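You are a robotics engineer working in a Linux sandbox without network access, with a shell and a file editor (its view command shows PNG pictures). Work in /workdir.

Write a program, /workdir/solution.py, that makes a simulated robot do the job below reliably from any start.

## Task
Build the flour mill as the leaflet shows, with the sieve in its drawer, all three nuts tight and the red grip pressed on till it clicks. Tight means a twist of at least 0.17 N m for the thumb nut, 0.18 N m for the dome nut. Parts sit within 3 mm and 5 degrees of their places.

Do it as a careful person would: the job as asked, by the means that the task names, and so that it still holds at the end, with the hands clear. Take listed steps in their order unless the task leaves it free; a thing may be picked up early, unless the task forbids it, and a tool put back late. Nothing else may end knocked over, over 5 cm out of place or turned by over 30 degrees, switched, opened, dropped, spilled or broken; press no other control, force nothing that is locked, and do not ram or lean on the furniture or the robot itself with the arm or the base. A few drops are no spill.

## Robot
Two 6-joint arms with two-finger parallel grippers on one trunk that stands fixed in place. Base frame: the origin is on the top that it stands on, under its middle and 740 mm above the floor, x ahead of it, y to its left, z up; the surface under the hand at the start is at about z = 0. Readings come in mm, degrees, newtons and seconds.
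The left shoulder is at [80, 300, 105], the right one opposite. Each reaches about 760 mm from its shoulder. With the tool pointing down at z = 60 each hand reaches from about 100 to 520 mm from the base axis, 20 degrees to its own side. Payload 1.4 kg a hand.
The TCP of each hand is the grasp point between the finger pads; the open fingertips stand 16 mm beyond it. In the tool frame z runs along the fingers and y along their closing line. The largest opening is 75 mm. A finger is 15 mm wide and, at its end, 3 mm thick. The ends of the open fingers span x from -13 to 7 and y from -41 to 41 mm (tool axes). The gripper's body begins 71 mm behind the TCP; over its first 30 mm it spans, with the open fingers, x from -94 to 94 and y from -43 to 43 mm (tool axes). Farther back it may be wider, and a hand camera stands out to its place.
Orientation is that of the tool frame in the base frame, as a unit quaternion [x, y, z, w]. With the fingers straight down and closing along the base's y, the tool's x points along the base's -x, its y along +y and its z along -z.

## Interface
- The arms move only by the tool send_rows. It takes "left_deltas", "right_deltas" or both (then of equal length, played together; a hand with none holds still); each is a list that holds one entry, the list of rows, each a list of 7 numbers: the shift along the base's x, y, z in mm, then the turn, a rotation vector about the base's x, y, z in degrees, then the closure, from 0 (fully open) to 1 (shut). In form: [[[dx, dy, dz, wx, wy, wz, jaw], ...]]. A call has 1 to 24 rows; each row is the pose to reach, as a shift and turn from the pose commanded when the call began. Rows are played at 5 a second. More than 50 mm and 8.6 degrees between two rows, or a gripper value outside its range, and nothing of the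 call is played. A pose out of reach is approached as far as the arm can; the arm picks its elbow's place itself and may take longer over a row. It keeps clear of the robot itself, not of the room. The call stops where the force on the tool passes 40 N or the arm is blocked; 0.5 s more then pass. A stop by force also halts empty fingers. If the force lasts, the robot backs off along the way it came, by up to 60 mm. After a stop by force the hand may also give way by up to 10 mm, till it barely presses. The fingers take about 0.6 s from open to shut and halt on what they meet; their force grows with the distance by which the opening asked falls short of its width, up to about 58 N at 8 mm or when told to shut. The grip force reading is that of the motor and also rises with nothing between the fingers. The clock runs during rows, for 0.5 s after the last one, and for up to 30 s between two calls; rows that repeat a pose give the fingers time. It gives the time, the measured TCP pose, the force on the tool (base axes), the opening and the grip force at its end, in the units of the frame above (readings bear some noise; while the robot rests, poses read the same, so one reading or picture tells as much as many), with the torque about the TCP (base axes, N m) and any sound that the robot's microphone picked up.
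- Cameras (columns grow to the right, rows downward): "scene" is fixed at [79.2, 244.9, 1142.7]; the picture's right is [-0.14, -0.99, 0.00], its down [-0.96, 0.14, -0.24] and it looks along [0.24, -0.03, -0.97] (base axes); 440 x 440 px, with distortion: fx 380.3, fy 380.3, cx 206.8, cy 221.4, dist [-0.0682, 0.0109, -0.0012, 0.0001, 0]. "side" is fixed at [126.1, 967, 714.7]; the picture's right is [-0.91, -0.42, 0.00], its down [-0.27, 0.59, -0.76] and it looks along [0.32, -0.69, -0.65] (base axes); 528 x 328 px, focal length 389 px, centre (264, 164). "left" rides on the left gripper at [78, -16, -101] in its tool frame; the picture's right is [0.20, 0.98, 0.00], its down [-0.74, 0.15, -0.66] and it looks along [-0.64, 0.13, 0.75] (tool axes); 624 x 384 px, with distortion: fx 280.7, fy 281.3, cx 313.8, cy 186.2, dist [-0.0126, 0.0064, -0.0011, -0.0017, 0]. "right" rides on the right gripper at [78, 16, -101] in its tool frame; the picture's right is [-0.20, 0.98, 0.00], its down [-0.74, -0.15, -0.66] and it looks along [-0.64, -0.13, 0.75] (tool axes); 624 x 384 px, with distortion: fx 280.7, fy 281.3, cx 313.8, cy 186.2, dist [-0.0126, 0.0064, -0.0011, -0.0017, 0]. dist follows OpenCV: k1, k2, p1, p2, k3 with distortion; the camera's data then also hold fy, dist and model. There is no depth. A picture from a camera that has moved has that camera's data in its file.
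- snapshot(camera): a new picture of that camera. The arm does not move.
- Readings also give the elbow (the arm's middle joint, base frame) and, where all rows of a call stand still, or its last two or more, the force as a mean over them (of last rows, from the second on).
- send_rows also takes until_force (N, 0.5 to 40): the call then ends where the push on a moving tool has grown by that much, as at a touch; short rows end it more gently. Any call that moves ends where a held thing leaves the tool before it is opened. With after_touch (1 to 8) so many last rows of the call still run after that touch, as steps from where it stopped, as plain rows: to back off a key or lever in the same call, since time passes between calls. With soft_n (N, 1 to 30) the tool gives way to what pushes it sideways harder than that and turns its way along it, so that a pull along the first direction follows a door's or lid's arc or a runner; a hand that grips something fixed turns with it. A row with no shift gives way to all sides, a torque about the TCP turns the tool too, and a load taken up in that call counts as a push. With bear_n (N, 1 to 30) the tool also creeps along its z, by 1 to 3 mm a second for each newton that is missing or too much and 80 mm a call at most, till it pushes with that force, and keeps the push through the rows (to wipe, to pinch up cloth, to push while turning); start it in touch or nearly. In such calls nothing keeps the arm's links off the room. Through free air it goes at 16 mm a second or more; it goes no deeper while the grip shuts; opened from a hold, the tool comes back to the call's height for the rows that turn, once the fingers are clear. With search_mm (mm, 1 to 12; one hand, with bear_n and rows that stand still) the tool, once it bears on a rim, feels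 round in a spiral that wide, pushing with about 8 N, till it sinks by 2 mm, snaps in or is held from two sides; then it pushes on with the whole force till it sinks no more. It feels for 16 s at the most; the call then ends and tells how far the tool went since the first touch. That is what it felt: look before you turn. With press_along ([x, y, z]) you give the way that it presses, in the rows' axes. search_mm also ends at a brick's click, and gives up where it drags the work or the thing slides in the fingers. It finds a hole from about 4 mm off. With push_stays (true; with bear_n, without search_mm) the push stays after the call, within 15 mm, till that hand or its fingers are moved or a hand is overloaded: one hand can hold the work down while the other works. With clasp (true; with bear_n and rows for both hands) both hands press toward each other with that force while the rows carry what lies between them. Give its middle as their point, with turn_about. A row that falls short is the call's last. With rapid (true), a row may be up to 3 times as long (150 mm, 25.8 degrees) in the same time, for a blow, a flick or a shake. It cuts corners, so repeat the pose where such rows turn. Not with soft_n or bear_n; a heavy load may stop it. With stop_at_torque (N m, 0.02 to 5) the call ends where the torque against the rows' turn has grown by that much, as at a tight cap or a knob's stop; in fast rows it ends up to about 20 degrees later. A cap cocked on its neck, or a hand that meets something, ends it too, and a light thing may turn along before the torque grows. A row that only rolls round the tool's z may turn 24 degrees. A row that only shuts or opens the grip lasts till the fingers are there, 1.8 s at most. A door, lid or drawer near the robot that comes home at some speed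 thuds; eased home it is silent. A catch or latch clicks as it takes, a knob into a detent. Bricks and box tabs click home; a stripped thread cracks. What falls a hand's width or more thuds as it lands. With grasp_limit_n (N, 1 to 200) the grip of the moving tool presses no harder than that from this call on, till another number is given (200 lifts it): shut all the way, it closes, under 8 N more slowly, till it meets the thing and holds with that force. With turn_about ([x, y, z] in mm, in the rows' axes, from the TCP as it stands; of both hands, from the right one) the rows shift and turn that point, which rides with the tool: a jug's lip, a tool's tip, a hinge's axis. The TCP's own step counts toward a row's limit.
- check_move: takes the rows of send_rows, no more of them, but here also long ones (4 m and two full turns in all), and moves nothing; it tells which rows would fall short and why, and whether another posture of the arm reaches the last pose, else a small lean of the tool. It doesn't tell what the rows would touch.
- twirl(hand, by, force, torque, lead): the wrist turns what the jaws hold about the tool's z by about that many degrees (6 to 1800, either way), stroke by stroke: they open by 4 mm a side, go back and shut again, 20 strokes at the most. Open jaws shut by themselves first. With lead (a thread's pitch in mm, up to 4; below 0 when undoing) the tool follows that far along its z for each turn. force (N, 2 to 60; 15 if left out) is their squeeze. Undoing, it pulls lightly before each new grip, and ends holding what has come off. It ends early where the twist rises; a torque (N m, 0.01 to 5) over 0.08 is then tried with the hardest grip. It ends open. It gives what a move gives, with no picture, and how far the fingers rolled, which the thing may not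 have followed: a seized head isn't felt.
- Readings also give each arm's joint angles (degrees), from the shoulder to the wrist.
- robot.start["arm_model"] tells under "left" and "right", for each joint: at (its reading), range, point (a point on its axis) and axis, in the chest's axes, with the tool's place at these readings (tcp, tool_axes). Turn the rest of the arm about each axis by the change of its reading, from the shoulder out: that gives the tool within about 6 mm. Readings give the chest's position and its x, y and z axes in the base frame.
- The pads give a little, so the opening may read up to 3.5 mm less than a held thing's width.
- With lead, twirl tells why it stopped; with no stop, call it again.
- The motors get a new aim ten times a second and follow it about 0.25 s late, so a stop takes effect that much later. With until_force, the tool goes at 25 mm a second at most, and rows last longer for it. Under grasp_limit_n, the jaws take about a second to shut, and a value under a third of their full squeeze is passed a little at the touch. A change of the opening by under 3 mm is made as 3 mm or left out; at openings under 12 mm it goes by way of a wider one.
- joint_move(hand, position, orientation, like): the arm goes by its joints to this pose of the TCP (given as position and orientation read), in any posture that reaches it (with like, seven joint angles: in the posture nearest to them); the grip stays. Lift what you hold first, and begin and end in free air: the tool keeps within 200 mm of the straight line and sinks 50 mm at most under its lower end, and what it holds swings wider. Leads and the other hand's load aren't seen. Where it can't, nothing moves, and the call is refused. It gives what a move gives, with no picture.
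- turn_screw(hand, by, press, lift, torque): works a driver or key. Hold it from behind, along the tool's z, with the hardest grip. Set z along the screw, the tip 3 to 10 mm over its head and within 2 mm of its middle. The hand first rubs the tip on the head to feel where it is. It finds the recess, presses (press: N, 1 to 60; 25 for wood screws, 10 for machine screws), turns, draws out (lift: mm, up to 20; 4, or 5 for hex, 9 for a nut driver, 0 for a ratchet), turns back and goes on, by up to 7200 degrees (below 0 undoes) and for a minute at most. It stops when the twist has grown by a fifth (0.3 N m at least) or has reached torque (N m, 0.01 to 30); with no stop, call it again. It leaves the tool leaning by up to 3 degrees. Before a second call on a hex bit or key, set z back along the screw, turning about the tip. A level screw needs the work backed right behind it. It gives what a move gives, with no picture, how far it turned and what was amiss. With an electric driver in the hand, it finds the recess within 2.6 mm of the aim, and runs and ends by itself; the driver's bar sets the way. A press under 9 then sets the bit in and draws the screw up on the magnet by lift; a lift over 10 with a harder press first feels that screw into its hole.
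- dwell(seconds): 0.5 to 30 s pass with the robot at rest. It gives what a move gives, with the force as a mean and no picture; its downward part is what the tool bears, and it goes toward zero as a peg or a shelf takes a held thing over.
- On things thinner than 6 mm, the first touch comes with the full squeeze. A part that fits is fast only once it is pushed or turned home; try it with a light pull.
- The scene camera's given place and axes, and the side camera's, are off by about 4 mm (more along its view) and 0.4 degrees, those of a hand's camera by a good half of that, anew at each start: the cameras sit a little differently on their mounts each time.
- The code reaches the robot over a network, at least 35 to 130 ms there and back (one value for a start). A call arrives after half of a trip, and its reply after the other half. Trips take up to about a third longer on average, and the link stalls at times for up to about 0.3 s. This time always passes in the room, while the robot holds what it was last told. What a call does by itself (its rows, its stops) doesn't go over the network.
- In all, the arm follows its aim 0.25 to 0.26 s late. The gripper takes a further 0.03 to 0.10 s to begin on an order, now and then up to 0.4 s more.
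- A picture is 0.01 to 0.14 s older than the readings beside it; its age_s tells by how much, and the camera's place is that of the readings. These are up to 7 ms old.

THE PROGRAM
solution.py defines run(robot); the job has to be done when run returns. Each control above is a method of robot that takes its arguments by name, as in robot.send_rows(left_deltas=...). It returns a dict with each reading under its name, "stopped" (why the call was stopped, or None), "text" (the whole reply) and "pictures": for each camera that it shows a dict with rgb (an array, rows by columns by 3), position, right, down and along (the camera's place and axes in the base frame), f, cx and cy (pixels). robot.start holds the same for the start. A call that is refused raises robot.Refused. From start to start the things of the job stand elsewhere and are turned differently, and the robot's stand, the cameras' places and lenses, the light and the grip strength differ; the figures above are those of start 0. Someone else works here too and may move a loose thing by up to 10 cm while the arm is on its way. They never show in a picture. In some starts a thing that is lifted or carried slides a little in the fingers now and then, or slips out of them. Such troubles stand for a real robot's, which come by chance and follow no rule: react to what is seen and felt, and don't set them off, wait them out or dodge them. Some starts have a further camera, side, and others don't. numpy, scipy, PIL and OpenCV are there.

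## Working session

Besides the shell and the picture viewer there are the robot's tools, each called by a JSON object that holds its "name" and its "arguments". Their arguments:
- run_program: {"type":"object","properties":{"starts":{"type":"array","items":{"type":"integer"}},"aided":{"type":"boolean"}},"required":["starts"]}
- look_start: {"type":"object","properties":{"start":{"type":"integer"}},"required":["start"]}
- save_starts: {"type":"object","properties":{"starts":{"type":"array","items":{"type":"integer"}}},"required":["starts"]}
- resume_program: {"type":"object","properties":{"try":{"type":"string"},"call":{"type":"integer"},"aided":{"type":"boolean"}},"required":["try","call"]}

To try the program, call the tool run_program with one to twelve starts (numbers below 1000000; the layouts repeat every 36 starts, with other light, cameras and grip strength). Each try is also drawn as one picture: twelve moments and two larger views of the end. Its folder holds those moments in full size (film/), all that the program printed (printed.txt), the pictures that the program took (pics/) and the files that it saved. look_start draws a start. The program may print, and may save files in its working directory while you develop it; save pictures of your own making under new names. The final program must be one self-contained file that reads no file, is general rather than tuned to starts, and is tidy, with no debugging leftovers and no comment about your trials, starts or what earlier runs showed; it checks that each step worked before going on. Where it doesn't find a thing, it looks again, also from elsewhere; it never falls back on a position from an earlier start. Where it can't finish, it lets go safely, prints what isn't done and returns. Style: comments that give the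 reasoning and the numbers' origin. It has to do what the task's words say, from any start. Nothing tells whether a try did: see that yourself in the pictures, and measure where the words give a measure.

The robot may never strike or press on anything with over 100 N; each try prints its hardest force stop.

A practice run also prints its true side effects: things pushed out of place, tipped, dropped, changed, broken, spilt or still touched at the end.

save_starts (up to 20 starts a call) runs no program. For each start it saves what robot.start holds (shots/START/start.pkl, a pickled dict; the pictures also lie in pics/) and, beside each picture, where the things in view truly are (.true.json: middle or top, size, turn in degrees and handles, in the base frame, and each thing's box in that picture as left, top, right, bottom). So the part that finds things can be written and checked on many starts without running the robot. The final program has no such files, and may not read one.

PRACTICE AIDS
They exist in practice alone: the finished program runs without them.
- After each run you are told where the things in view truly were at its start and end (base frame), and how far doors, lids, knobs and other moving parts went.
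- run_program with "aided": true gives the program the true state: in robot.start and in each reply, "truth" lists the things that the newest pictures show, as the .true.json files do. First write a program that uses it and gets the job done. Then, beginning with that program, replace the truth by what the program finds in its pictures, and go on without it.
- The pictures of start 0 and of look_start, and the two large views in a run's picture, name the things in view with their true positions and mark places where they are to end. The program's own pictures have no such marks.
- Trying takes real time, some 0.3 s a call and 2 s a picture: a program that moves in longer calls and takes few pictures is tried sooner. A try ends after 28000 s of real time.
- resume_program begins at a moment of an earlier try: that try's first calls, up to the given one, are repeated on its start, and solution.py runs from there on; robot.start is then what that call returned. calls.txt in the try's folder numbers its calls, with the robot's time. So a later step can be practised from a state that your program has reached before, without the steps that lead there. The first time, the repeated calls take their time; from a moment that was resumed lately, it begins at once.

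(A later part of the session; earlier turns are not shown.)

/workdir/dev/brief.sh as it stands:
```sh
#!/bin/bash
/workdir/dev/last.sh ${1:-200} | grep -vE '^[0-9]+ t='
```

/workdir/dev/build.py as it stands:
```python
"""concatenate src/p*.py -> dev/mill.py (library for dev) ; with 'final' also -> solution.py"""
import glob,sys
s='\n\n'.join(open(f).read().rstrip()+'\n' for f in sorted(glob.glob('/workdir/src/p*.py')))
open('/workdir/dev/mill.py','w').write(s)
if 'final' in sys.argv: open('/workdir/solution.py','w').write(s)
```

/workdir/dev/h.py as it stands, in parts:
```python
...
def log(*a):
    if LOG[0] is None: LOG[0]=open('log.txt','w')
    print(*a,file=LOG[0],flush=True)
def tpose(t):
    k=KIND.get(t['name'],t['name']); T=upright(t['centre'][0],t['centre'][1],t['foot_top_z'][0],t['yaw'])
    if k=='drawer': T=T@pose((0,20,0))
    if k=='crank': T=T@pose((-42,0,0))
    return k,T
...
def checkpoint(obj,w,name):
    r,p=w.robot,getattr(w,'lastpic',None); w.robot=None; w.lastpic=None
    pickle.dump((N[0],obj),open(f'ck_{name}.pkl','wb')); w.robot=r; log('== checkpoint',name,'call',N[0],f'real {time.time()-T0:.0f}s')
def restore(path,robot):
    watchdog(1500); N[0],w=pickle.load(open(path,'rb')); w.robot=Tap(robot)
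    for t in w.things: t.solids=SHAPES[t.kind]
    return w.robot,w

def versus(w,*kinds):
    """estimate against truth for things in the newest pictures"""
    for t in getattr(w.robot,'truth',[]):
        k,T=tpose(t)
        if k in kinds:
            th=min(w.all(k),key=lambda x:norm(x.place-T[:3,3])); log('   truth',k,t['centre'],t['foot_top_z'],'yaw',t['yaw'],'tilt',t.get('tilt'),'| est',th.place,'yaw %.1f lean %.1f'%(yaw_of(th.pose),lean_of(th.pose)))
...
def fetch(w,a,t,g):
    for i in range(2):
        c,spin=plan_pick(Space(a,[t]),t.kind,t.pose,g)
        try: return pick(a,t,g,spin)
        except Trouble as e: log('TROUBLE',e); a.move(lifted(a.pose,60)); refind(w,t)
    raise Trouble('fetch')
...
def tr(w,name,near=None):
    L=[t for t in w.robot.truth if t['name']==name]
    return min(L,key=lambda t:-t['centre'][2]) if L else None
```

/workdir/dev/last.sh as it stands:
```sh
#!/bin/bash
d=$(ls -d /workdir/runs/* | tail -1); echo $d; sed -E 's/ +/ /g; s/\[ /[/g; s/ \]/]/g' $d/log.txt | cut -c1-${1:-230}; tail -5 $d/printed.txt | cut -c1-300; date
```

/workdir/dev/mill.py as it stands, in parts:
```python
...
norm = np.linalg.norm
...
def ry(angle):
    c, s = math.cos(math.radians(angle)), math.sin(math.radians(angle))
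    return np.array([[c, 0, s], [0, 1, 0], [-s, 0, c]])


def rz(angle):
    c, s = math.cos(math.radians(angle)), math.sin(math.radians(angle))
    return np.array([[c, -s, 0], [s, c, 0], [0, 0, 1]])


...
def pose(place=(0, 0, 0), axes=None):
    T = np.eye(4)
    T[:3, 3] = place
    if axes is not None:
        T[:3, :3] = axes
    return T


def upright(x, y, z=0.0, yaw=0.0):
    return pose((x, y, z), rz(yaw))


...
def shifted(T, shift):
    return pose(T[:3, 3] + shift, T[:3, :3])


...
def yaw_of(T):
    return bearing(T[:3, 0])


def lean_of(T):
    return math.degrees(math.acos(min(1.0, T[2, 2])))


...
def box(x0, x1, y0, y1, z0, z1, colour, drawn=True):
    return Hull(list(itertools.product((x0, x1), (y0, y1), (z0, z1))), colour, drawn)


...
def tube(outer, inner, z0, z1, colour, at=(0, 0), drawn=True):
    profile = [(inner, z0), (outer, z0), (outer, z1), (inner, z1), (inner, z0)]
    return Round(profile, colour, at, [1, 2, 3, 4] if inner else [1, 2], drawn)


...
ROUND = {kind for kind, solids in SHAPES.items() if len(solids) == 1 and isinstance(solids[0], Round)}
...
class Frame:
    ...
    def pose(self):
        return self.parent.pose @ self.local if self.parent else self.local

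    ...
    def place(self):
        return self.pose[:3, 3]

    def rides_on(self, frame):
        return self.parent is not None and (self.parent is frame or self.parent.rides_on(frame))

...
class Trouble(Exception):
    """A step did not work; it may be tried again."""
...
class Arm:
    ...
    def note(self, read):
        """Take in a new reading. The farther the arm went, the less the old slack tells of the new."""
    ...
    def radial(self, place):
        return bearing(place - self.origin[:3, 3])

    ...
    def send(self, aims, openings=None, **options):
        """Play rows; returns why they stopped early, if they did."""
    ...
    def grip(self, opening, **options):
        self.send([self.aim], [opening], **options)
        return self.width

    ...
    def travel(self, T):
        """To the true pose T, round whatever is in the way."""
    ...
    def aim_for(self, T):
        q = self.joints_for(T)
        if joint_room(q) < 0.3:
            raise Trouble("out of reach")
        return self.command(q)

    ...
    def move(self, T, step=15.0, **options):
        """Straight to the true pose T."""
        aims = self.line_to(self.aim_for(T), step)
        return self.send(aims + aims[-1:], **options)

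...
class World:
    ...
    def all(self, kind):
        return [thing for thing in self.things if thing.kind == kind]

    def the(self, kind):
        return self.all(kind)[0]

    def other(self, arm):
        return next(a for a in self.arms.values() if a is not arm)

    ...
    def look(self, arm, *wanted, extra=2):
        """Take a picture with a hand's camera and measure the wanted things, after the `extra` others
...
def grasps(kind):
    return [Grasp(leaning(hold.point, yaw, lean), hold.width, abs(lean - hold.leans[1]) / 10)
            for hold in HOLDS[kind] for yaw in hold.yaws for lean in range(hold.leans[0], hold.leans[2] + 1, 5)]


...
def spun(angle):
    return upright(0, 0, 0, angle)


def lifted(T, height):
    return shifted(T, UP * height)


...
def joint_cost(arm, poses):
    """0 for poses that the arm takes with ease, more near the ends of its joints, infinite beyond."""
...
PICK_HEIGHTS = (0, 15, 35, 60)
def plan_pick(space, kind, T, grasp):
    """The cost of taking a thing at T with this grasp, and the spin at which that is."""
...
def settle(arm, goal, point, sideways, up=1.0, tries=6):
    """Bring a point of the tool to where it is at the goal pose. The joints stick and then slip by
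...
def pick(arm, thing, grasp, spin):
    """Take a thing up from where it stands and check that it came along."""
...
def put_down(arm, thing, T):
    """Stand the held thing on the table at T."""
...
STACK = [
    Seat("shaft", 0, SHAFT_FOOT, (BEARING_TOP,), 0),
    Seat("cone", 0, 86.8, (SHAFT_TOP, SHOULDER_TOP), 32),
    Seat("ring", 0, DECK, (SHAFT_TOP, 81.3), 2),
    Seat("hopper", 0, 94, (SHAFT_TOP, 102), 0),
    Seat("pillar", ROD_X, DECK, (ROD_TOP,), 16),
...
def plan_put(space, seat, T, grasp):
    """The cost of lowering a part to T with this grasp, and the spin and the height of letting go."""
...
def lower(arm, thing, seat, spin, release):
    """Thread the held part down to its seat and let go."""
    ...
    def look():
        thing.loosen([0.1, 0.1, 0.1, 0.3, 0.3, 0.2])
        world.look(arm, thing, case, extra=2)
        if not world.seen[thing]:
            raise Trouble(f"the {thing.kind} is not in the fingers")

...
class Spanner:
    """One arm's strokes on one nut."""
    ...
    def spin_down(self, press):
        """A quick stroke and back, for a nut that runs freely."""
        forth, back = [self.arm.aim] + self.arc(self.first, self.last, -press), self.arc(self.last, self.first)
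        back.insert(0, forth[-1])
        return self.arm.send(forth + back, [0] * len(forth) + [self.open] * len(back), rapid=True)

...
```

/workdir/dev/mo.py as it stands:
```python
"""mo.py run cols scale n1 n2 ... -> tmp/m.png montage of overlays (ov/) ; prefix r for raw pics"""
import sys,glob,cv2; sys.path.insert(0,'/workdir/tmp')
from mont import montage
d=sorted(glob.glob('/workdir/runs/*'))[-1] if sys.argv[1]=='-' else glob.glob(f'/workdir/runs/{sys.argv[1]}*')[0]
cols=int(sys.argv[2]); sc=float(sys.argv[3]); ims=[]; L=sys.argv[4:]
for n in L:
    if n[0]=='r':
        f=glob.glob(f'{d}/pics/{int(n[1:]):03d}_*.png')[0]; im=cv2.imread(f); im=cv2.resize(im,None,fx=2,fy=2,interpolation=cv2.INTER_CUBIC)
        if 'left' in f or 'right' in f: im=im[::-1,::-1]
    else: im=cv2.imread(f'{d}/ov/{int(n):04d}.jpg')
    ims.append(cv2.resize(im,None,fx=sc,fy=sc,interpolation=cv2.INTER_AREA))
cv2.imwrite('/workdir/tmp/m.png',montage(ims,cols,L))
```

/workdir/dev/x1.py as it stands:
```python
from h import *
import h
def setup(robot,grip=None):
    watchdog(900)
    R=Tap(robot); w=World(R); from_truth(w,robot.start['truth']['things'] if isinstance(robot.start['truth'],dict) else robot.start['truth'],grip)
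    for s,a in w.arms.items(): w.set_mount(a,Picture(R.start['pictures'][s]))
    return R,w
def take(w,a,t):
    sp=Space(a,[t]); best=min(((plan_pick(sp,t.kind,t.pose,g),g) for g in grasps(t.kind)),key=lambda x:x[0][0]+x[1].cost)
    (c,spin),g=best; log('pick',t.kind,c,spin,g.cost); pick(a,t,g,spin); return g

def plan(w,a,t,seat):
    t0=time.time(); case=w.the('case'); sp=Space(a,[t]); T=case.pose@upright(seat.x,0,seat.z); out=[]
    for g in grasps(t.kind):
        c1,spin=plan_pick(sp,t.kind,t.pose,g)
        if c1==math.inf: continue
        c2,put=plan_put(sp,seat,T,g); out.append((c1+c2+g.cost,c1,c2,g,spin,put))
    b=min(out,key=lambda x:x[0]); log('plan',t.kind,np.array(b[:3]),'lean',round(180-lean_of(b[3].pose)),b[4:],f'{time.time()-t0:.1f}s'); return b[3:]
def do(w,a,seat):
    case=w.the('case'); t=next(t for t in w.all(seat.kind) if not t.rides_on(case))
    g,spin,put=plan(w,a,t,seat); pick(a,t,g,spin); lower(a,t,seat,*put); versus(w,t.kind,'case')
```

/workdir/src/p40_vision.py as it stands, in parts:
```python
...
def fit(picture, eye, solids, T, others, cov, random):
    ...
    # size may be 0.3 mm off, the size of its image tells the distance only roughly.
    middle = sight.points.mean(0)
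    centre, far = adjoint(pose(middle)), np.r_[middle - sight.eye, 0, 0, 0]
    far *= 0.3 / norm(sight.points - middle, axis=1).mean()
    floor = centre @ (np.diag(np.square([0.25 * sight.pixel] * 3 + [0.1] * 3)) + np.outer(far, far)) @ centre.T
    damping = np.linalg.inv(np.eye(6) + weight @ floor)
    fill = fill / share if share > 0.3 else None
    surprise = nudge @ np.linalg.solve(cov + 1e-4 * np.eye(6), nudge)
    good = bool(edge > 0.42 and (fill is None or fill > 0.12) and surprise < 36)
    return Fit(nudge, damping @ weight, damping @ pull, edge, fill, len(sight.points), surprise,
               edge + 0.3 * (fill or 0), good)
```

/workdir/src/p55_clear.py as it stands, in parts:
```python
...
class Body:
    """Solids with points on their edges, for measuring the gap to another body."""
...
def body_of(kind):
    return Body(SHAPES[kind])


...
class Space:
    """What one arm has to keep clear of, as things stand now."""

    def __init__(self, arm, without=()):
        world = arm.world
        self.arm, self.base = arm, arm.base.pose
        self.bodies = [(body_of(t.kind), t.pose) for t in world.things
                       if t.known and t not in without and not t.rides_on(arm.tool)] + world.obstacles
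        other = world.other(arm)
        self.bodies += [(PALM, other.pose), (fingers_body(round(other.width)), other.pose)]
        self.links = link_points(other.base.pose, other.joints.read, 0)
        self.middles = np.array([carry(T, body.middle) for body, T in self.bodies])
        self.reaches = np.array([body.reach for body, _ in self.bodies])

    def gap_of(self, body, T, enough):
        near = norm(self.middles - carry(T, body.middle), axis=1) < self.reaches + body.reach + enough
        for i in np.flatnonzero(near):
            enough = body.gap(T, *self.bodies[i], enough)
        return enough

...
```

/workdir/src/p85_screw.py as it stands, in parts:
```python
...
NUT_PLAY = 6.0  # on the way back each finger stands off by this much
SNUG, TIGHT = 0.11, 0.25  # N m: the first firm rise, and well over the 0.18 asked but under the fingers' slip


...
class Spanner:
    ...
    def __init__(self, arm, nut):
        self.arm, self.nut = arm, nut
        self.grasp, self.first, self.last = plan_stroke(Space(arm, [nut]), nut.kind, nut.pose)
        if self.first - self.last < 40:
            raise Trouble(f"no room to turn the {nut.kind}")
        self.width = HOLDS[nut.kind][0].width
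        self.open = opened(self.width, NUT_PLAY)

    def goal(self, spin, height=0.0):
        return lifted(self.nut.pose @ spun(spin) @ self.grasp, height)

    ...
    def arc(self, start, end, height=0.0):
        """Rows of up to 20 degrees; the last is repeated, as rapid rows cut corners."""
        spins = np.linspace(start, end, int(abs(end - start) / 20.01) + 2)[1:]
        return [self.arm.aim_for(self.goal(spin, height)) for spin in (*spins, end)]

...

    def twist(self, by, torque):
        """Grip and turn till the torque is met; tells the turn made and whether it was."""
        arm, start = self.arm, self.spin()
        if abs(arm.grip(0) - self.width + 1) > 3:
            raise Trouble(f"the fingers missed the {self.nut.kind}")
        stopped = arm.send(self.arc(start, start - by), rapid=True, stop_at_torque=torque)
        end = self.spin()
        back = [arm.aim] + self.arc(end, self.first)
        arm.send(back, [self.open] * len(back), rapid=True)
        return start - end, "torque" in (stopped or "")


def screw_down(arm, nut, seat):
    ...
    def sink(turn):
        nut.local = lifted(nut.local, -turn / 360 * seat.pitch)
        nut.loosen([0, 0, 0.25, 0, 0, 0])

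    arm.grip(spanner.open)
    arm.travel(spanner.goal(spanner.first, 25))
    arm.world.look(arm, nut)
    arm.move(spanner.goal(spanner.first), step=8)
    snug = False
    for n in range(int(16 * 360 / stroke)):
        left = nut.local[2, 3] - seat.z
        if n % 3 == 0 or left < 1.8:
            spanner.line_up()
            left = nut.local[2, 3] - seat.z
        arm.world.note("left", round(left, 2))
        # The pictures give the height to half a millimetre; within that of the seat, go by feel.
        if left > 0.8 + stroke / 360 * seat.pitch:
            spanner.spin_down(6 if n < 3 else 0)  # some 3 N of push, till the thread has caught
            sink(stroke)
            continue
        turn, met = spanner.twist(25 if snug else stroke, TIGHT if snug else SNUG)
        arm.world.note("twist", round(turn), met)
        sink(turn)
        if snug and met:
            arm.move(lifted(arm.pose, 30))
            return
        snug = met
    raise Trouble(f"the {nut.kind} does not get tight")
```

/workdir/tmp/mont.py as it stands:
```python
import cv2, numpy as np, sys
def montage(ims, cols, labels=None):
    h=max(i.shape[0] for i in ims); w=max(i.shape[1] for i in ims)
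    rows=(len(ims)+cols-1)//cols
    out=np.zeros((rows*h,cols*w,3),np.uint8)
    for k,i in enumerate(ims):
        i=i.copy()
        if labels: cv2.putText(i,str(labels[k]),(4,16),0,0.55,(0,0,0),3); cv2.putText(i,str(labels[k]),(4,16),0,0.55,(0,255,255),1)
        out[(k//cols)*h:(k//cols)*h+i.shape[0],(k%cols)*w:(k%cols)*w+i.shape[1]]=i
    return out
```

View /workdir/tmp/m.png

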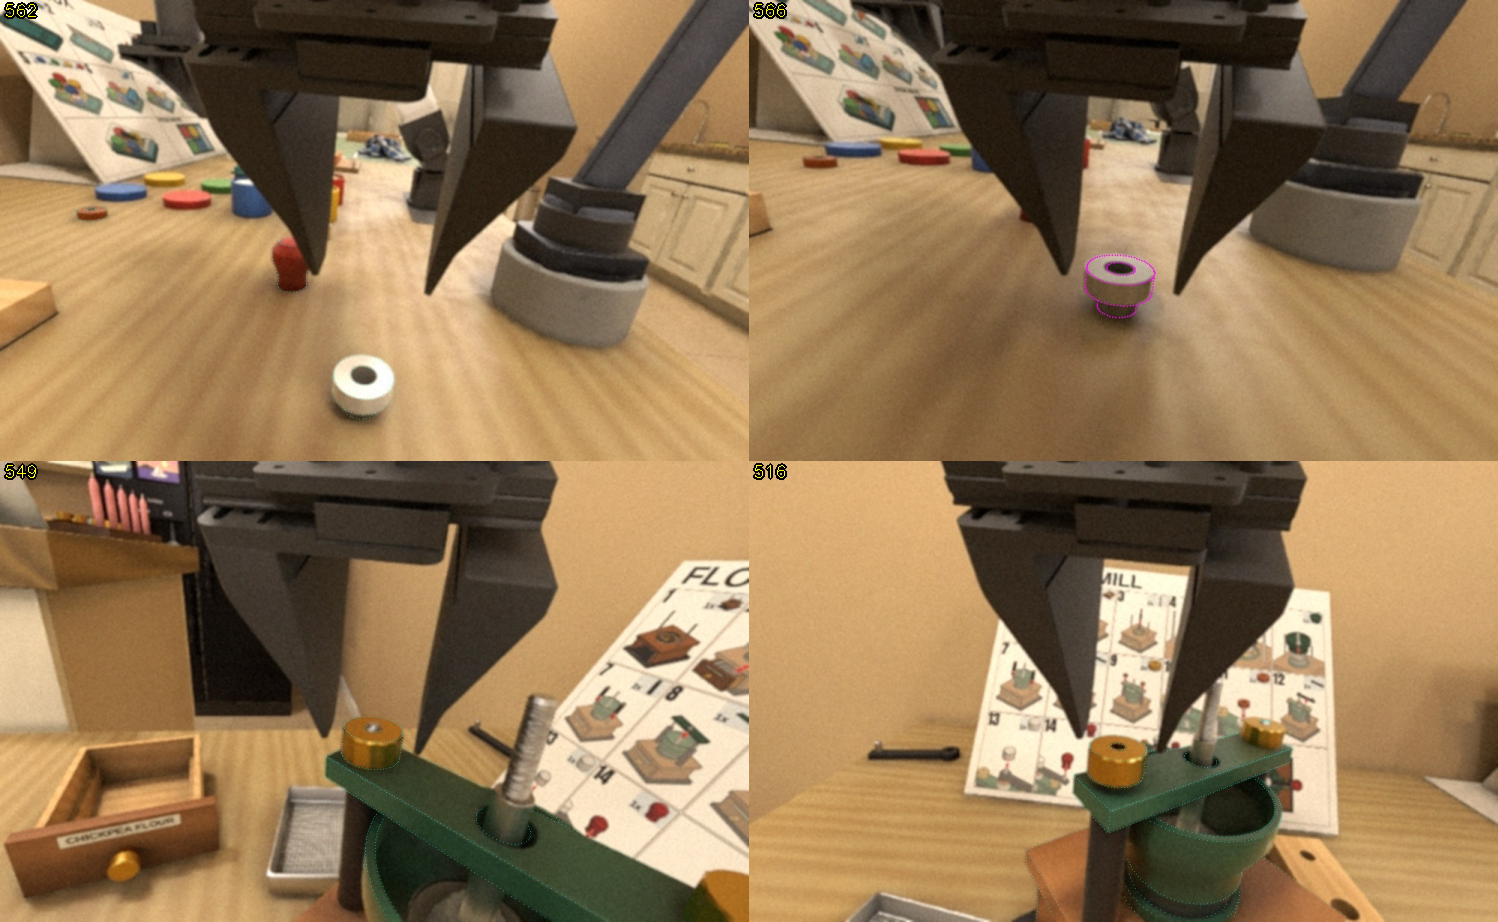

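```bash
cd /workdir; python - <<'EOF'
s=open('src/p40_vision.py').read()
s=s.replace('''    good = bool(edge > 0.42 and (fill is None or fill > 0.12) and surprise < 36)''','''    # In the hand's shadow a pale part takes on the table's colour, so many clear edges count alone.
    sure = edge > 0.57 and len(sight.points) > 70
    good = bool(surprise < 36 and (sure or edge > 0.42 and (fill is None or fill > 0.12)))''')
open('src/p40_vision.py','w').write(s)
s=open('src/p85_screw.py').read()
s=s.replace('''SNUG, TIGHT = 0.11, 0.25  # N m: the first firm rise, and well over the 0.18 asked but under the fingers' slip
''','''SNUG, TIGHT = 0.11, 0.24  # N m: the first firm rise, and a third over the twist that is asked for
FINGER_TIGHT = 36  # degrees from snug to where the fingers slip on the nut, at about 0.35 N m
''')
s=s.replace('''    def twist(self, by, torque):''','''    def twist(self, by, torque=None):''')
s=s.replace('''        stopped = arm.send(self.arc(start, start - by), rapid=True, stop_at_torque=torque)
''','''        if torque:
            stopped = arm.send(self.arc(start, start - by), rapid=True, stop_at_torque=torque)
        else:
            stopped = arm.send([arm.aim_for(self.goal(start - turn)) for turn in np.linspace(0, by, 9)])
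        arm.world.note("torque", np.round(arm.torque, 2).tolist())
''')
s=s.replace('''        turn, met = spanner.twist(25 if snug else stroke, TIGHT if snug else SNUG)
        arm.world.note("twist", round(turn), met)
        sink(turn)
        if snug and met:
            arm.move(lifted(arm.pose, 30))
            return
        snug = met
''','''        turn, snug = spanner.twist(stroke, SNUG)
        arm.world.note("twist", round(turn), snug)
        sink(turn)
        if snug:
            spanner.twist(FINGER_TIGHT)
            turn, tight = spanner.twist(20, TIGHT)
            arm.world.note("check", round(turn), tight)
            if tight and turn < 8:
                arm.move(lifted(arm.pose, 30))
                return
''').replace("    snug = False\n","")
open('src/p85_screw.py','w').write(s)
EOF
cat > src/p75_fetch.py <<'EOF'
# ----------------------------------------------------------------------------
# Getting a part into the building hand, by way of a free spot if need be.
# ----------------------------------------------------------------------------


def pick_options(space, thing, choices, wanted=1):
    """Of (cost, grasp, ...) choices the cheapest that can be taken now, as (cost, spin, choice)."""
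    options = []
    for choice in sorted(choices, key=lambda c: c[0]):
        if len(options) >= wanted and choice[0] >= options[wanted - 1][0]:
            break
        cost, spin = plan_pick(space, thing.kind, thing.pose, choice[1])
        if cost < math.inf:
            options = sorted(options + [(cost + choice[0], spin, choice)], key=lambda o: o[0])
    return options[:wanted]


def free_spots(world, thing, reserved):
    """(cost, pose) for places round the building arm where the thing would stand well clear of all else."""
    arm, body = world.builder, body_of(thing.kind)
    space = Space(arm, [thing], reserved)
    for x, y in itertools.product(range(130, 490, 25), range(-525, 526, 25)):
        far = norm((x, y) - arm.origin[:2, 3])
        if not 190 < far < 560 or norm((x, y) - world.other(arm).origin[:2, 3]) < 190:
            continue
        for yaw in (0,) if thing.kind in ROUND else range(0, 360, 30):
            T = upright(x, y, 0, yaw)
            T = shifted(T, -T[:3, :3] @ body.middle * (1, 1, 0))
            gap = space.gap_of(body, T, 45.0)
            if gap < -body.reach / 3:
                break
            if gap > 12:
                yield (45 - gap) / 8 + abs(far - 330) / 100, T


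def relay(world, thing, wanted, reserved=()):
    """Move a thing, with either arm, to where the building arm can take it by one of the wanted grasps."""
    kind = thing.kind
    spaces = {arm: Space(arm, [thing]) for arm in world.arms.values()}
    picks = [(cost + 3 * (arm is not world.builder), arm, grasp, spin) for arm, space in spaces.items()
             for cost, spin, (_, grasp) in pick_options(space, thing, [(g.cost / 2, g) for g in grasps(kind)], 4)]
    if not picks:
        raise Trouble(f"neither hand gets at the {kind}")

    def extra(T):
        # A place from which none of the wanted grasps works is still of use as a step on the way.
        after = pick_options(spaces[world.builder], Standing(kind, T), [(g.cost, g) for g in wanted])
        ways = [(cost + put, arm, grasp, spin, put_spin) for cost, arm, grasp, spin in picks
                for put, put_spin in [plan_pick(spaces[arm], kind, T, grasp)]]
        best[id(T)] = min(ways, key=lambda way: way[0])
        return best[id(T)][0] + (after[0][0] if after else 40)

    def rough(T):
        """What the joints alone say of a place."""
        carrier = min(cost + joint_costs(arm, kind, T, grasp) for cost, arm, grasp, _ in picks)
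        return carrier, min(40, *(g.cost + joint_costs(world.builder, kind, T, g) for g in wanted))

    best, choices = {}, []
    spots = sorted(free_spots(world, thing, reserved), key=lambda spot: spot[0])
    for cost, T in spots:
        carrier, after = rough(T)
        if carrier < math.inf:
            choices.append((cost + carrier + after, cost, T))
        if sum(c[0] < 30 for c in choices) > 40:
            break
    scored = [(cost + extra(T), n, T) for n, (_, cost, T) in enumerate(sorted(choices, key=lambda c: c[0])[:14])]
    if not scored or min(scored)[0] == math.inf:
        raise Trouble(f"no free spot for the {kind}")
    T = min(scored)[2]
    _, arm, grasp, spin, put_spin = best[id(T)]
    world.note("relay", kind, arm.side, T[:2, 3], round(yaw_of(T)), round(180 - lean_of(grasp.pose)), round(min(scored)[0], 1))
    pick(arm, thing, grasp, spin)
    put_down(arm, thing, T @ spun(put_spin))
    return arm


Standing = collections.namedtuple("Standing", "kind pose")


def joint_costs(arm, kind, T, grasp):
    """The joints' cost of a grasp on a thing at T, with a round thing facing the arm."""
    if kind in ROUND:
        T = pose(T[:3, 3], rz(arm.radial(T[:3, 3])))
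    return joint_cost(arm, [T @ grasp.pose, lifted(T @ grasp.pose, PICK_HEIGHTS[-1])])[0]
EOF
python - <<'EOF'
s=open('/workdir/src/p55_clear.py').read()
s=s.replace("def __init__(self, arm, without=()):","def __init__(self, arm, without=(), more=()):").replace("not t.rides_on(arm.tool)] + world.obstacles\n","not t.rides_on(arm.tool)] + world.obstacles + list(more)\n")
open('/workdir/src/p55_clear.py','w').write(s)
EOF
python dev/build.py
cat > solution.py <<'EOF'
import sys; sys.path.insert(0,'/workdir/dev')
from x1 import *
def run(robot):
    R,w=restore('/workdir/runs/024_start0/ck_nut2.pkl',robot); a=w.builder=w.arms['left']; case=w.the('case')
    w.obstacles=[(Body([box(-10,10,-210,210,0,250,'paper')],20),upright(555,250,0,0)@pose((0,0,0),ry(20)))]
    def step(seat):
        t=next(t for t in w.all(seat.kind) if not t.rides_on(case))
        for i in range(3):
            sp=Space(a,[t]); T=w.the(seat.on).pose@upright(seat.x,0,seat.z); t0=time.time()
            uses=[(c+g.cost,g,put) for g in grasps(t.kind) if abs(g.pose[0,3])<40 for c,put in [plan_put(sp,seat,T,g)] if c<math.inf]
            o=pick_options(sp,t,uses); log('uses',len(uses),o and (o[0][0],o[0][1],o[0][2][2]),time.time()-t0)
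            if o: break
            relay(w,t,[u[1] for u in uses]); log(time.time()-t0)
        _,g,put=o[0][2]
        fetch(w,a,t,g); lower(a,t,seat,*put); versus(w,t.kind,'case'); return t
    step(STACK[9]); checkpoint(w,w,'bush')
    step(STACK[10]); checkpoint(w,w,'spacer')
    step(STACK[11]); checkpoint(w,w,'crank')
EOF
```

```text
(no output)
```

{"name": "resume_program", "arguments": {"try": "024_start0", "call": 558, "aided": true}}

```text
start 0: the program ran to its end; ended at 1064 s after 123 calls; force stops 0; side effects: none; picture: runs/025_start0/film.png
truly, at the start (base frame, mm): mill case middle [398.0, 226.0, 85.0], turned -91.0 degrees; flour drawer middle [185.0, 432.0, 24.0], turned 13.0 degrees; flour sieve middle [353.0, 386.0, 10.0], turned 175.0 degrees; mill shaft middle [480.0, 94.0, 72.0], turned -89.0 degrees; grinding cone middle [227.0, 244.0, 13.0], turned 120.0 degrees; grinding ring middle [264.0, 83.0, 14.0], turned 20.0 degrees; mill hopper middle [476.0, -16.0, 23.0], turned -91.0 degrees; pillar middle [368.0, 91.0, 41.0], turned -89.0 degrees; pillar middle [424.0, 93.0, 41.0], turned -89.0 degrees; bridge bar middle [390.0, 584.0, 5.0], turned 3.0 degrees; bearing bush middle [154.0, 114.0, 9.0], turned 124.0 degrees; copper spacer middle [450.0, -101.0, 5.0], turned -49.0 degrees; crank middle [607.0, 546.0, 12.0], turned 104.0 degrees; thumb nut middle [309.0, 2.0, 6.0], turned -82.0 degrees; thumb nut middle [372.0, -57.0, 6.0], turned -23.0 degrees; dome nut middle [208.0, -104.0, 12.0], turned -16.0 degrees
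truly, at the end (base frame, mm): mill case middle [376.0, 239.0, 85.0], turned -52.0 degrees; flour drawer middle [185.0, 432.0, 24.0], turned 13.0 degrees; flour sieve middle [345.0, 395.0, 10.0], turned 172.0 degrees; mill shaft middle [377.0, 238.0, 133.0], turned -58.0 degrees; grinding cone middle [376.0, 239.0, 100.0], turned 119.0 degrees; grinding ring middle [377.0, 239.0, 88.0], turned 115.0 degrees; mill hopper middle [377.0, 239.0, 117.0], turned -81.0 degrees; pillar middle [342.0, 283.0, 110.0], turned -84.0 degrees; bridge bar middle [377.0, 239.0, 151.0], turned -52.0 degrees; bearing bush middle [377.0, 238.0, 156.0], turned -127.0 degrees; copper spacer middle [377.0, 237.0, 173.0], turned -9.0 degrees; crank middle [399.0, 201.0, 184.0], turned -59.0 degrees; thumb nut middle [411.0, 195.0, 162.0], turned -55.0 degrees; thumb nut middle [342.0, 283.0, 162.0], turned 13.0 degrees; dome nut middle [208.0, -104.0, 12.0], turned -16.0 degrees; crank grip middle [213.0, 3.0, 19.0], turned -154.0 degrees
```

```bash
cd /workdir; dev/brief.sh 190
```

```text
/workdir/runs/025_start0
uses 5 (np.float64(5.169167533015141), 135, (45, np.float64(0.0))) 0.8296258449554443
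562 look 1.3s bush n127 e0.74 f0.38 s6 d2.4 | grip n62 e0.90 f0.51 s2 d1.4 | spacer n46 e0.61 f0.27 s0 d0.6
564 look 0.8s bush n155 e0.67 f0.27 s2 d0.9 | grip n32 e0.92 f0.40 s0 d0.2
566 look 0.9s bush n167 e0.69 f-0.08 s3 d0.9
570 look 0.7s bush n132 e0.69 f0.10 s4 d1.1
572 look 0.9s bush n133 e0.72 f0.19 s1 d1.2
576 look 1.0s case n32 e0.67 f-1.00 s2 d1.3 | bridge n178 e0.60 f0.71 s4 d0.8 | bush n134 e0.68 f0.00 s2 d1.0
578 look 0.9s case n32 e0.67 f-1.00 s3 d0.9 | bridge n221 e0.61 f0.51 s7 d0.6 | hopper n98 e0.68 f0.39 s5 d0.6 | bush n136 e0.65 f0.25 s1 d0.7
 * aligned [-0.1 0.5 2.5 0.1 -0.1 -0.1]
 * sank to [-0.7 0.1 -8.9 0. -0.2 -0.1]
583 look 1.0s case n67 e0.56 f0.52 s2 d0.8 | bridge n315 e0.55 f0.60 s6 d1.0 | hopper n198 e0.67 f0.44 s15 d0.5 | bush n119 e0.59 f0.24 s1 d0.9
 * aligned [0.4 -0.1 3. -0. -0. 0.3]
 * sank to [1.1 -0.6 -6.1 0. -0.1 0.2]
587 look 1.0s case n91 e0.53 f0.41 s13 d1.7 | bridge n318 e0.53 f0.56 s9 d1.0 | hopper n221 e0.62 f0.48 s24 d0.4 | bush n118 e0.65 f0.46 s2 d1.0
 * aligned [0.1 -0.2 2.3 0.3 0. -0.1]
 * sank to [0.3 0.4 -5.5 0.1 -0.2 -0.3]
593 look 1.1s case n121 e0.54 f0.43 s5 d1.3 | bridge n299 e0.58 f0.61 s8 d0.9 | hopper n234 e0.63 f0.49 s15 d0.7 | bush n88 e0.66 f0.40 s2 d1.2
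 * end [0.7 -0.1 2.3 0. -1. -0.1]
596 look 1.0s case n85 e0.53 f0.47 s2 d0.6 | bridge n294 e0.58 f0.57 s3 d0.5 | hopper n217 e0.65 f0.55 s10 d0.5 | bush n118 e0.63 f0.33 s4 d0.5
 * seated [0. -0.2 0. 0.1 -0. -0.]
 truth case [376.0, 239.0, 85.0] [0.0, 170.0] yaw -52.0 tilt 0 | est [376.7 238.9 0.] yaw -52.4 lean 0.0
 truth bush [377.0, 239.0, 156.0] [147.0, 165.0] yaw -143.0 tilt 0 | est [376.6 238.6 147.] yaw -7.4 lean 0.1
== checkpoint bush call 597 real 123s
uses 5 (np.float64(1.6162096356509947), 0, (45, np.float64(0.0))) 0.4612739086151123
600 look 0.8s spacer n104 e0.79 f0.57 s4 d1.8
602 look 0.7s spacer n120 e0.72 f0.35 s3 d1.3
604 look 0.6s spacer n127 e0.78 f0.26 s8 d2.0
607 look 0.8s spacer n111 e0.77 f0.24 s8 d2.0
609 look 0.8s spacer n111 e0.82 f0.22 s5 d1.8
612 look 1.0s case n32 e0.67 f-1.00 s3 d1.3 | bridge n183 e0.61 f0.52 s1 d0.2 | hopper n88 e0.66 f0.40 s4 d0.4 | spacer n110 e0.81 f0.45 s12 d2.2
614 look 0.8s case n36 e0.68 f-1.00 s2 d0.7 | bridge n189 e0.58 f0.57 s5 d0.5 | hopper n88 e0.67 f0.36 s2 d0.2 | spacer n107 e0.81 f0.50 s8 d1.6
 * aligned [-0.5 0.1 2.7 0.3 0.7 -0.2]
 * sank to [-0.3 -0.9 -7.2 0.3 0.7 -0.1]
621 look 1.4s case n77 e0.51 f0.36 s8 d1.9 | bridge n291 e0.51 f0.59 s4 d0.8 | hopper n203 e0.67 f0.47 s13 d0.3 | spacer n86 e0.80 f0.54 s3 d1.1
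 * end [1.7 -0.8 0.8 0.2 -1.1 0.3]
624 look 1.4s case n70 e0.54 f0.39 s1 d0.4 | bridge n283 e0.56 f0.61 s2 d0.5 | hopper n203 e0.67 f0.47 s8 d0.4 | spacer WIDE n108 e0.78 f0.50 s3 d0.8
 * seated [0.1 -0.3 0.4 -0. 1.7 0.]
 truth case [376.0, 239.0, 85.0] [0.0, 170.0] yaw -52.0 tilt 0 | est [376.6 238.9 0.] yaw -52.3 lean 0.0
 truth spacer [377.0, 239.0, 172.0] [168.0, 177.0] yaw -7.0 tilt 0 | est [376.6 238.6 168.2] yaw -7.3 lean 1.7
== checkpoint spacer call 625 real 152s
uses 9 [] 0.10688376426696777
 * relay crank left [109. 11.4] -60 40 2.1
629 look 0.8s crank n111 e0.61 f0.56 s4 d2.2
631 look 0.6s crank n369 e0.61 f0.74 s13 d3.3
633 look 0.9s crank n431 e0.59 f0.60 s18 d2.8
641 look 0.9s crank n410 e0.62 f0.69 s11 d2.2
643 look 0.8s crank n422 e0.61 f0.72 s1 d0.7
648 look 0.9s crank n418 e0.57 f0.59 s5 d0.7 | dome nut n85 e0.48 f-1.00 s6 d2.5
654 look 1.0s crank n199 e0.57 f0.65 s7 d2.1 | dome nut n84 e0.46 f-1.00 s2 d1.2
28.6525297164917
uses 9 (np.float64(4.993036208848596), 0, (0, np.float64(0.0))) 0.09934115409851074
657 look 0.8s crank n301 e0.65 f0.69 s5 d1.4 | grip n81 e0.82 f0.56 s1 d0.6 | dome nut n54 e0.50 f-1.00 s7 d1.1
659 look 0.7s crank n335 e0.62 f0.67 s2 d0.5 | grip n90 e0.82 f0.60 s3 d0.6
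661 look 0.8s crank n349 e0.58 f0.51 s3 d0.7 | grip n73 e0.84 f0.68 s0 d0.1
664 look 0.8s crank n246 e0.57 f0.40 s18 d1.6
666 look 0.7s crank n246 e0.61 f0.46 s2 d0.7
670 look 1.4s bridge n96 e0.76 f0.66 s3 d1.4 | crank n244 e0.60 f0.41 s2 d0.4 | rack n21 e0.46 f0.43 s0 d0.4
672 look 1.1s bridge n89 e0.76 f0.77 s5 d1.1 | crank n238 e0.59 f0.36 s1 d0.4 | hopper n182 e0.77 f0.65 s24 d1.0
 * aligned [0.2 0.1 3.2 -0.4 0.3 -0.4]
 * sank to [-0.1 0.2 -6. -0.3 0.2 -0.3]
677 look 1.0s case n50 e0.70 f0.70 s6 d1.3 | bridge n118 e0.80 f0.78 s1 d0.4 | crank n175 e0.50 f0.28 s1 d0.4 | hopper n256 e0.74 f0.51 s33 d0.7
 * end [1.1 0.5 2. 0.6 -0.8 0.]
680 look 0.9s case n46 e0.68 f0.57 s2 d0.5 | bridge n85 e0.73 f0.77 s3 d0.7 | crank BAD n302 e0.39 f0.35 s8 d2.8 | hopper n244 e0.77 f0.56 s34 d1.0
 * seated [0. 0. 0. 0. 0. 0.]
 truth case [376.0, 239.0, 85.0] [0.0, 170.0] yaw -52.0 tilt 0 | est [376.7 238.9 0.] yaw -52.4 lean 0.0
 truth crank [399.0, 201.0, 184.0] [164.0, 204.0] yaw -59.0 tilt 8 | est [376.6 238.8 176.8] yaw -52.4 lean 0.0
== checkpoint crank call 681 real 209s
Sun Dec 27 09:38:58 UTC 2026
```

```bash
cd /workdir; python dev/mo.py - 2 0.6 631 657 677 680
```

```text
(no output)
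```

View /workdir/tmp/m.png

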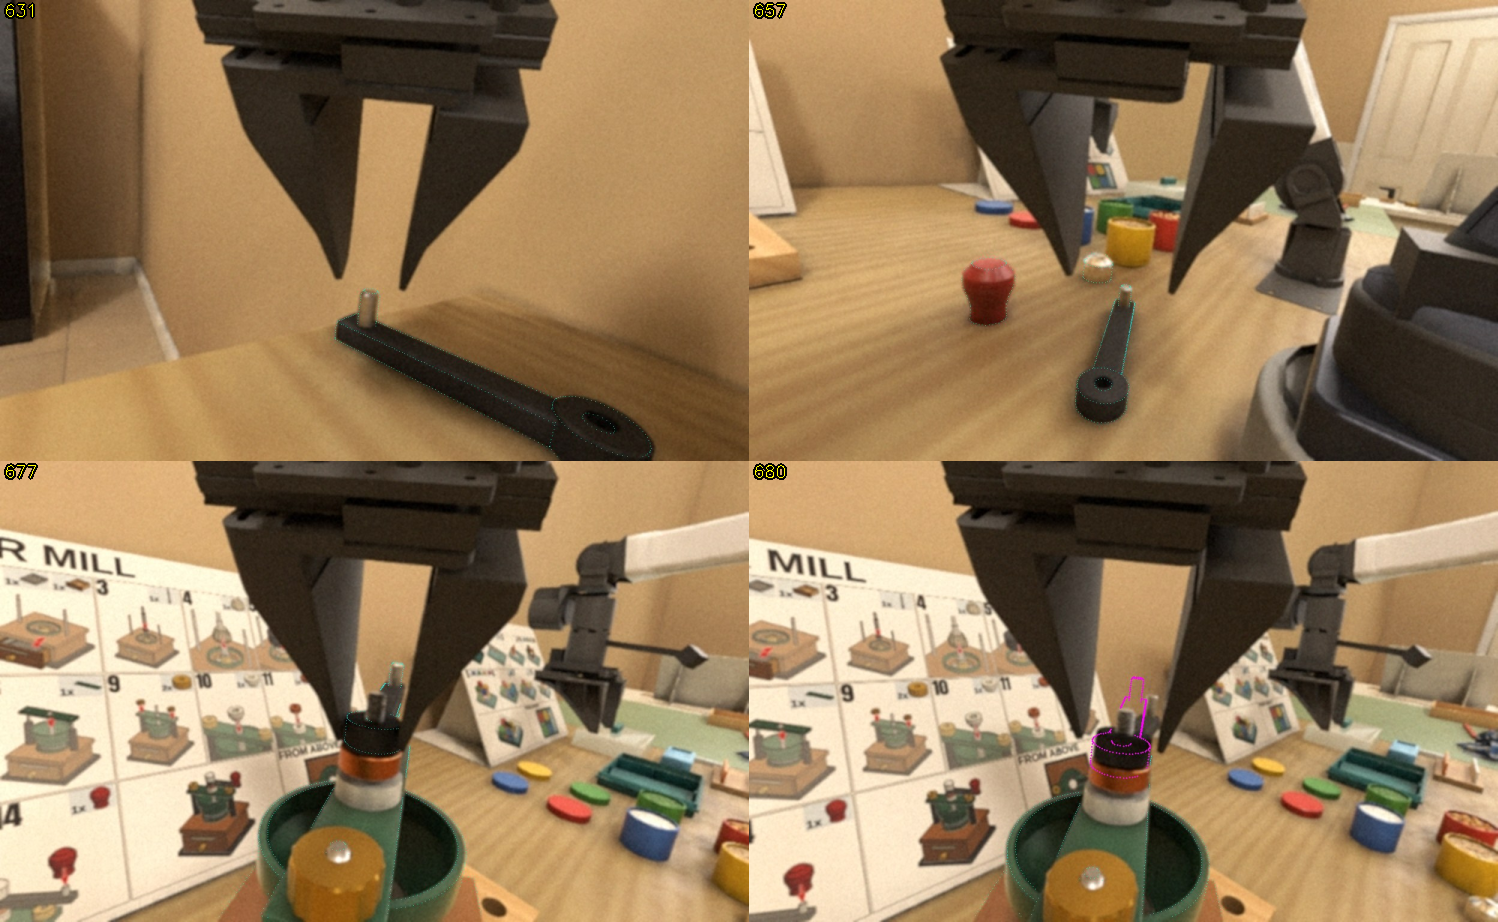

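```bash
cd /workdir; cat > solution.py <<'EOF'
import sys; sys.path.insert(0,'/workdir/dev')
from x1 import *
def run(robot):
    R,w=restore('/workdir/runs/025_start0/ck_crank.pkl',robot); a=w.builder=w.arms['left']; case=w.the('case')
    w.obstacles.append((Body([tube(55,0,0,70,'mast'),tube(20,0,0,700,'mast')],20),upright(-20,0)))
    cr=w.the('crank'); cr.put(case,upright(0,0,178,-7)@pose((0,0,0),ry(8)),[.3,.3,.5,2,2,4])
    def show():
        log('   T',[(t['name'][-6:],t['centre'],t['yaw'],t['tilt']) for t in R.truth if t['name'] in('dome nut','crank','mill shaft','copper spacer','grinding cone')])
    seat=STACK[12]; t=w.the('dome nut')
    sp=Space(a,[t]); T=w.the(seat.on).pose@upright(seat.x,0,seat.z)
    uses=[(c+g.cost,g,put) for g in grasps(t.kind) for c,put in [plan_put(sp,seat,T,g)] if c<math.inf]
    o=pick_options(sp,t,uses); _,g,put=o[0][2]; log(o[0][0],put)
    fetch(w,a,t,g); checkpoint(w,w,'held'); lower(a,t,seat,*put); show(); checkpoint(w,w,'on')
    t.put(case,upright(0,0,tr(w,'dome nut')['foot_top_z'][0]),[0,0,.5,0,0,0])
    S=Spanner(a,t); log(S.first,S.last); a.grip(S.open); a.travel(S.goal(S.first,25)); w.look(a,t); a.move(S.goal(S.first),step=8)
    for n in range(4):
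        w.look(a,t,cr); settle(a,S.goal(S.first),(FINGER_FRONT,0,FINGER_TIP),2,1.5,2); S.spin_down(6); show()
    w.look(a,t,cr); checkpoint(w,w,'four')
EOF
```

```text
(no output)
```

{"name": "resume_program", "arguments": {"try": "025_start0", "call": 681, "aided": true}}

```text
start 0: the program crashed; ended at 1197 s after 54 calls; force stops 0; side effects: ml dome is still touched; picture: runs/026_start0/film.png
truly, at the start (base frame, mm): mill case middle [398.0, 226.0, 85.0], turned -91.0 degrees; flour drawer middle [185.0, 432.0, 24.0], turned 13.0 degrees; flour sieve middle [353.0, 386.0, 10.0], turned 175.0 degrees; mill shaft middle [480.0, 94.0, 72.0], turned -89.0 degrees; grinding cone middle [227.0, 244.0, 13.0], turned 120.0 degrees; grinding ring middle [264.0, 83.0, 14.0], turned 20.0 degrees; mill hopper middle [476.0, -16.0, 23.0], turned -91.0 degrees; pillar middle [368.0, 91.0, 41.0], turned -89.0 degrees; pillar middle [424.0, 93.0, 41.0], turned -89.0 degrees; bridge bar middle [390.0, 584.0, 5.0], turned 3.0 degrees; bearing bush middle [154.0, 114.0, 9.0], turned 124.0 degrees; copper spacer middle [450.0, -101.0, 5.0], turned -49.0 degrees; crank middle [607.0, 546.0, 12.0], turned 104.0 degrees; thumb nut middle [309.0, 2.0, 6.0], turned -82.0 degrees; thumb nut middle [372.0, -57.0, 6.0], turned -23.0 degrees; dome nut middle [208.0, -104.0, 12.0], turned -16.0 degrees
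truly, at the end (base frame, mm): mill case middle [376.0, 239.0, 85.0], turned -52.0 degrees; flour drawer middle [185.0, 432.0, 24.0], turned 13.0 degrees; flour sieve middle [345.0, 395.0, 10.0], turned 172.0 degrees; mill shaft middle [375.0, 239.0, 133.0], turned -49.0 degrees; grinding cone middle [376.0, 239.0, 100.0], turned 130.0 degrees; grinding ring middle [376.0, 239.0, 88.0], turned 115.0 degrees; mill hopper middle [377.0, 240.0, 117.0], turned -81.0 degrees; pillar middle [411.0, 195.0, 110.0], turned -79.0 degrees; pillar middle [342.0, 283.0, 110.0], turned -84.0 degrees; bridge bar middle [377.0, 239.0, 151.0], turned -52.0 degrees; bearing bush middle [375.0, 239.0, 156.0], turned -127.0 degrees; copper spacer middle [374.0, 239.0, 173.0], turned 13.0 degrees; crank middle [411.0, 218.0, 186.0], turned -29.0 degrees; thumb nut middle [411.0, 195.0, 162.0], turned -55.0 degrees; thumb nut middle [342.0, 283.0, 162.0], turned 13.0 degrees; dome nut middle [374.0, 239.0, 208.0], turned 48.0 degrees
Traceback (most recent call last):
  File "solution.py", line 13, in run
    fetch(w,a,t,g); checkpoint(w,w,'held'); lower(a,t,seat,*put); show(); checkpoint(w,w,'on')
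                                            ~~~~~^^^^^^^^^^^^^^^
  File "/workdir/dev/mill.py", line 1619, in lower
    raise Trouble(f"the {thing.kind} does not go on")
mill.Trouble: the dome nut does not go on
```

```bash
cd /workdir; dev/brief.sh 290
```

```text
/workdir/runs/026_start0
0.6691847287024678 (30, np.float64(0.0))
685 look 0.8s dome nut n92 e0.44 f-1.00 s2 d1.3
687 look 0.7s dome nut n102 e0.43 f-1.00 s3 d1.2
689 look 0.7s dome nut n107 e0.52 f-1.00 s7 d1.6
694 look 0.8s dome nut WIDE n96 e0.45 f-1.00 s3 d4.2
696 look 0.8s dome nut n96 e0.49 f-1.00 s2 d2.1
== checkpoint held call 697 real 94s
699 look 0.8s bridge n132 e0.61 f0.70 s0 d0.2 | crank n315 e0.45 f0.69 s14 d1.3 | dome nut n97 e0.44 f-1.00 s2 d2.2
701 look 0.9s bridge n156 e0.59 f0.71 s3 d0.8 | crank n330 e0.48 f0.64 s4 d0.7 | dome nut n88 e0.45 f-1.00 s1 d1.4
 * aligned [0.1 0.1 2.5 0.1 0.2 -0.2]
 * sank to [0.9 0.5 -0.9 0.4 -0.7 -0.2]
 * searched [1.5 1.7 -3.4 0.8 -7.3 -1.5]
707 look 1.3s case n22 e0.60 f-1.00 s6 d2.0 | bridge n178 e0.58 f0.68 s12 d1.3 | crank BAD n343 e0.30 f0.65 s22 d1.5 | dome nut n90 e0.48 f-1.00 s3 d1.3
 * aligned [-2.1 -0. -0.6 -0.3 0.9 -0.]
 * sank to [-1.8 -0.6 -1.3 0. -0.4 0.]
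 * searched [-0.9 -0.2 -3.6 1.2 -8.8 -1.]
717 look 1.3s case n21 e0.67 f-1.00 s5 d1.9 | bridge n185 e0.56 f0.64 s6 d0.5 | crank BAD n345 e0.26 f0.51 s1 d0.2 | dome nut n83 e0.50 f-1.00 s3 d0.1
 * aligned [-2.7 -0.2 -0.9 -0.1 1.1 0.1]
 * sank to [-2.7 0.3 -1.7 0.1 -0.3 0.1]
 * searched [0.6 -5. -3.2 2.4 -5.7 2.]
727 look 1.1s case n24 e0.68 f-1.00 s3 d1.3 | bridge n183 e0.57 f0.65 s5 d0.8 | crank BAD n331 e0.26 f0.47 s3 d0.5 | dome nut n89 e0.48 f-1.00 s2 d0.1
 * aligned [-2.5 0. -0.6 -0.2 1.2 0.4]
 * sank to [-2.9 -0.5 -1.4 0. -0. 0.4]
 * searched [-3.2 -1.6 -4. 0.7 -7. -1.1]
    fetch(w,a,t,g); checkpoint(w,w,'held'); lower(a,t,seat,*put); show(); checkpoint(w,w,'on')
                                            ~~~~~^^^^^^^^^^^^^^^
  File "/workdir/dev/mill.py", line 1619, in lower
    raise Trouble(f"the {thing.kind} does not go on")
mill.Trouble: the dome nut does not go on
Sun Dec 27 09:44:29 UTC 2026
```

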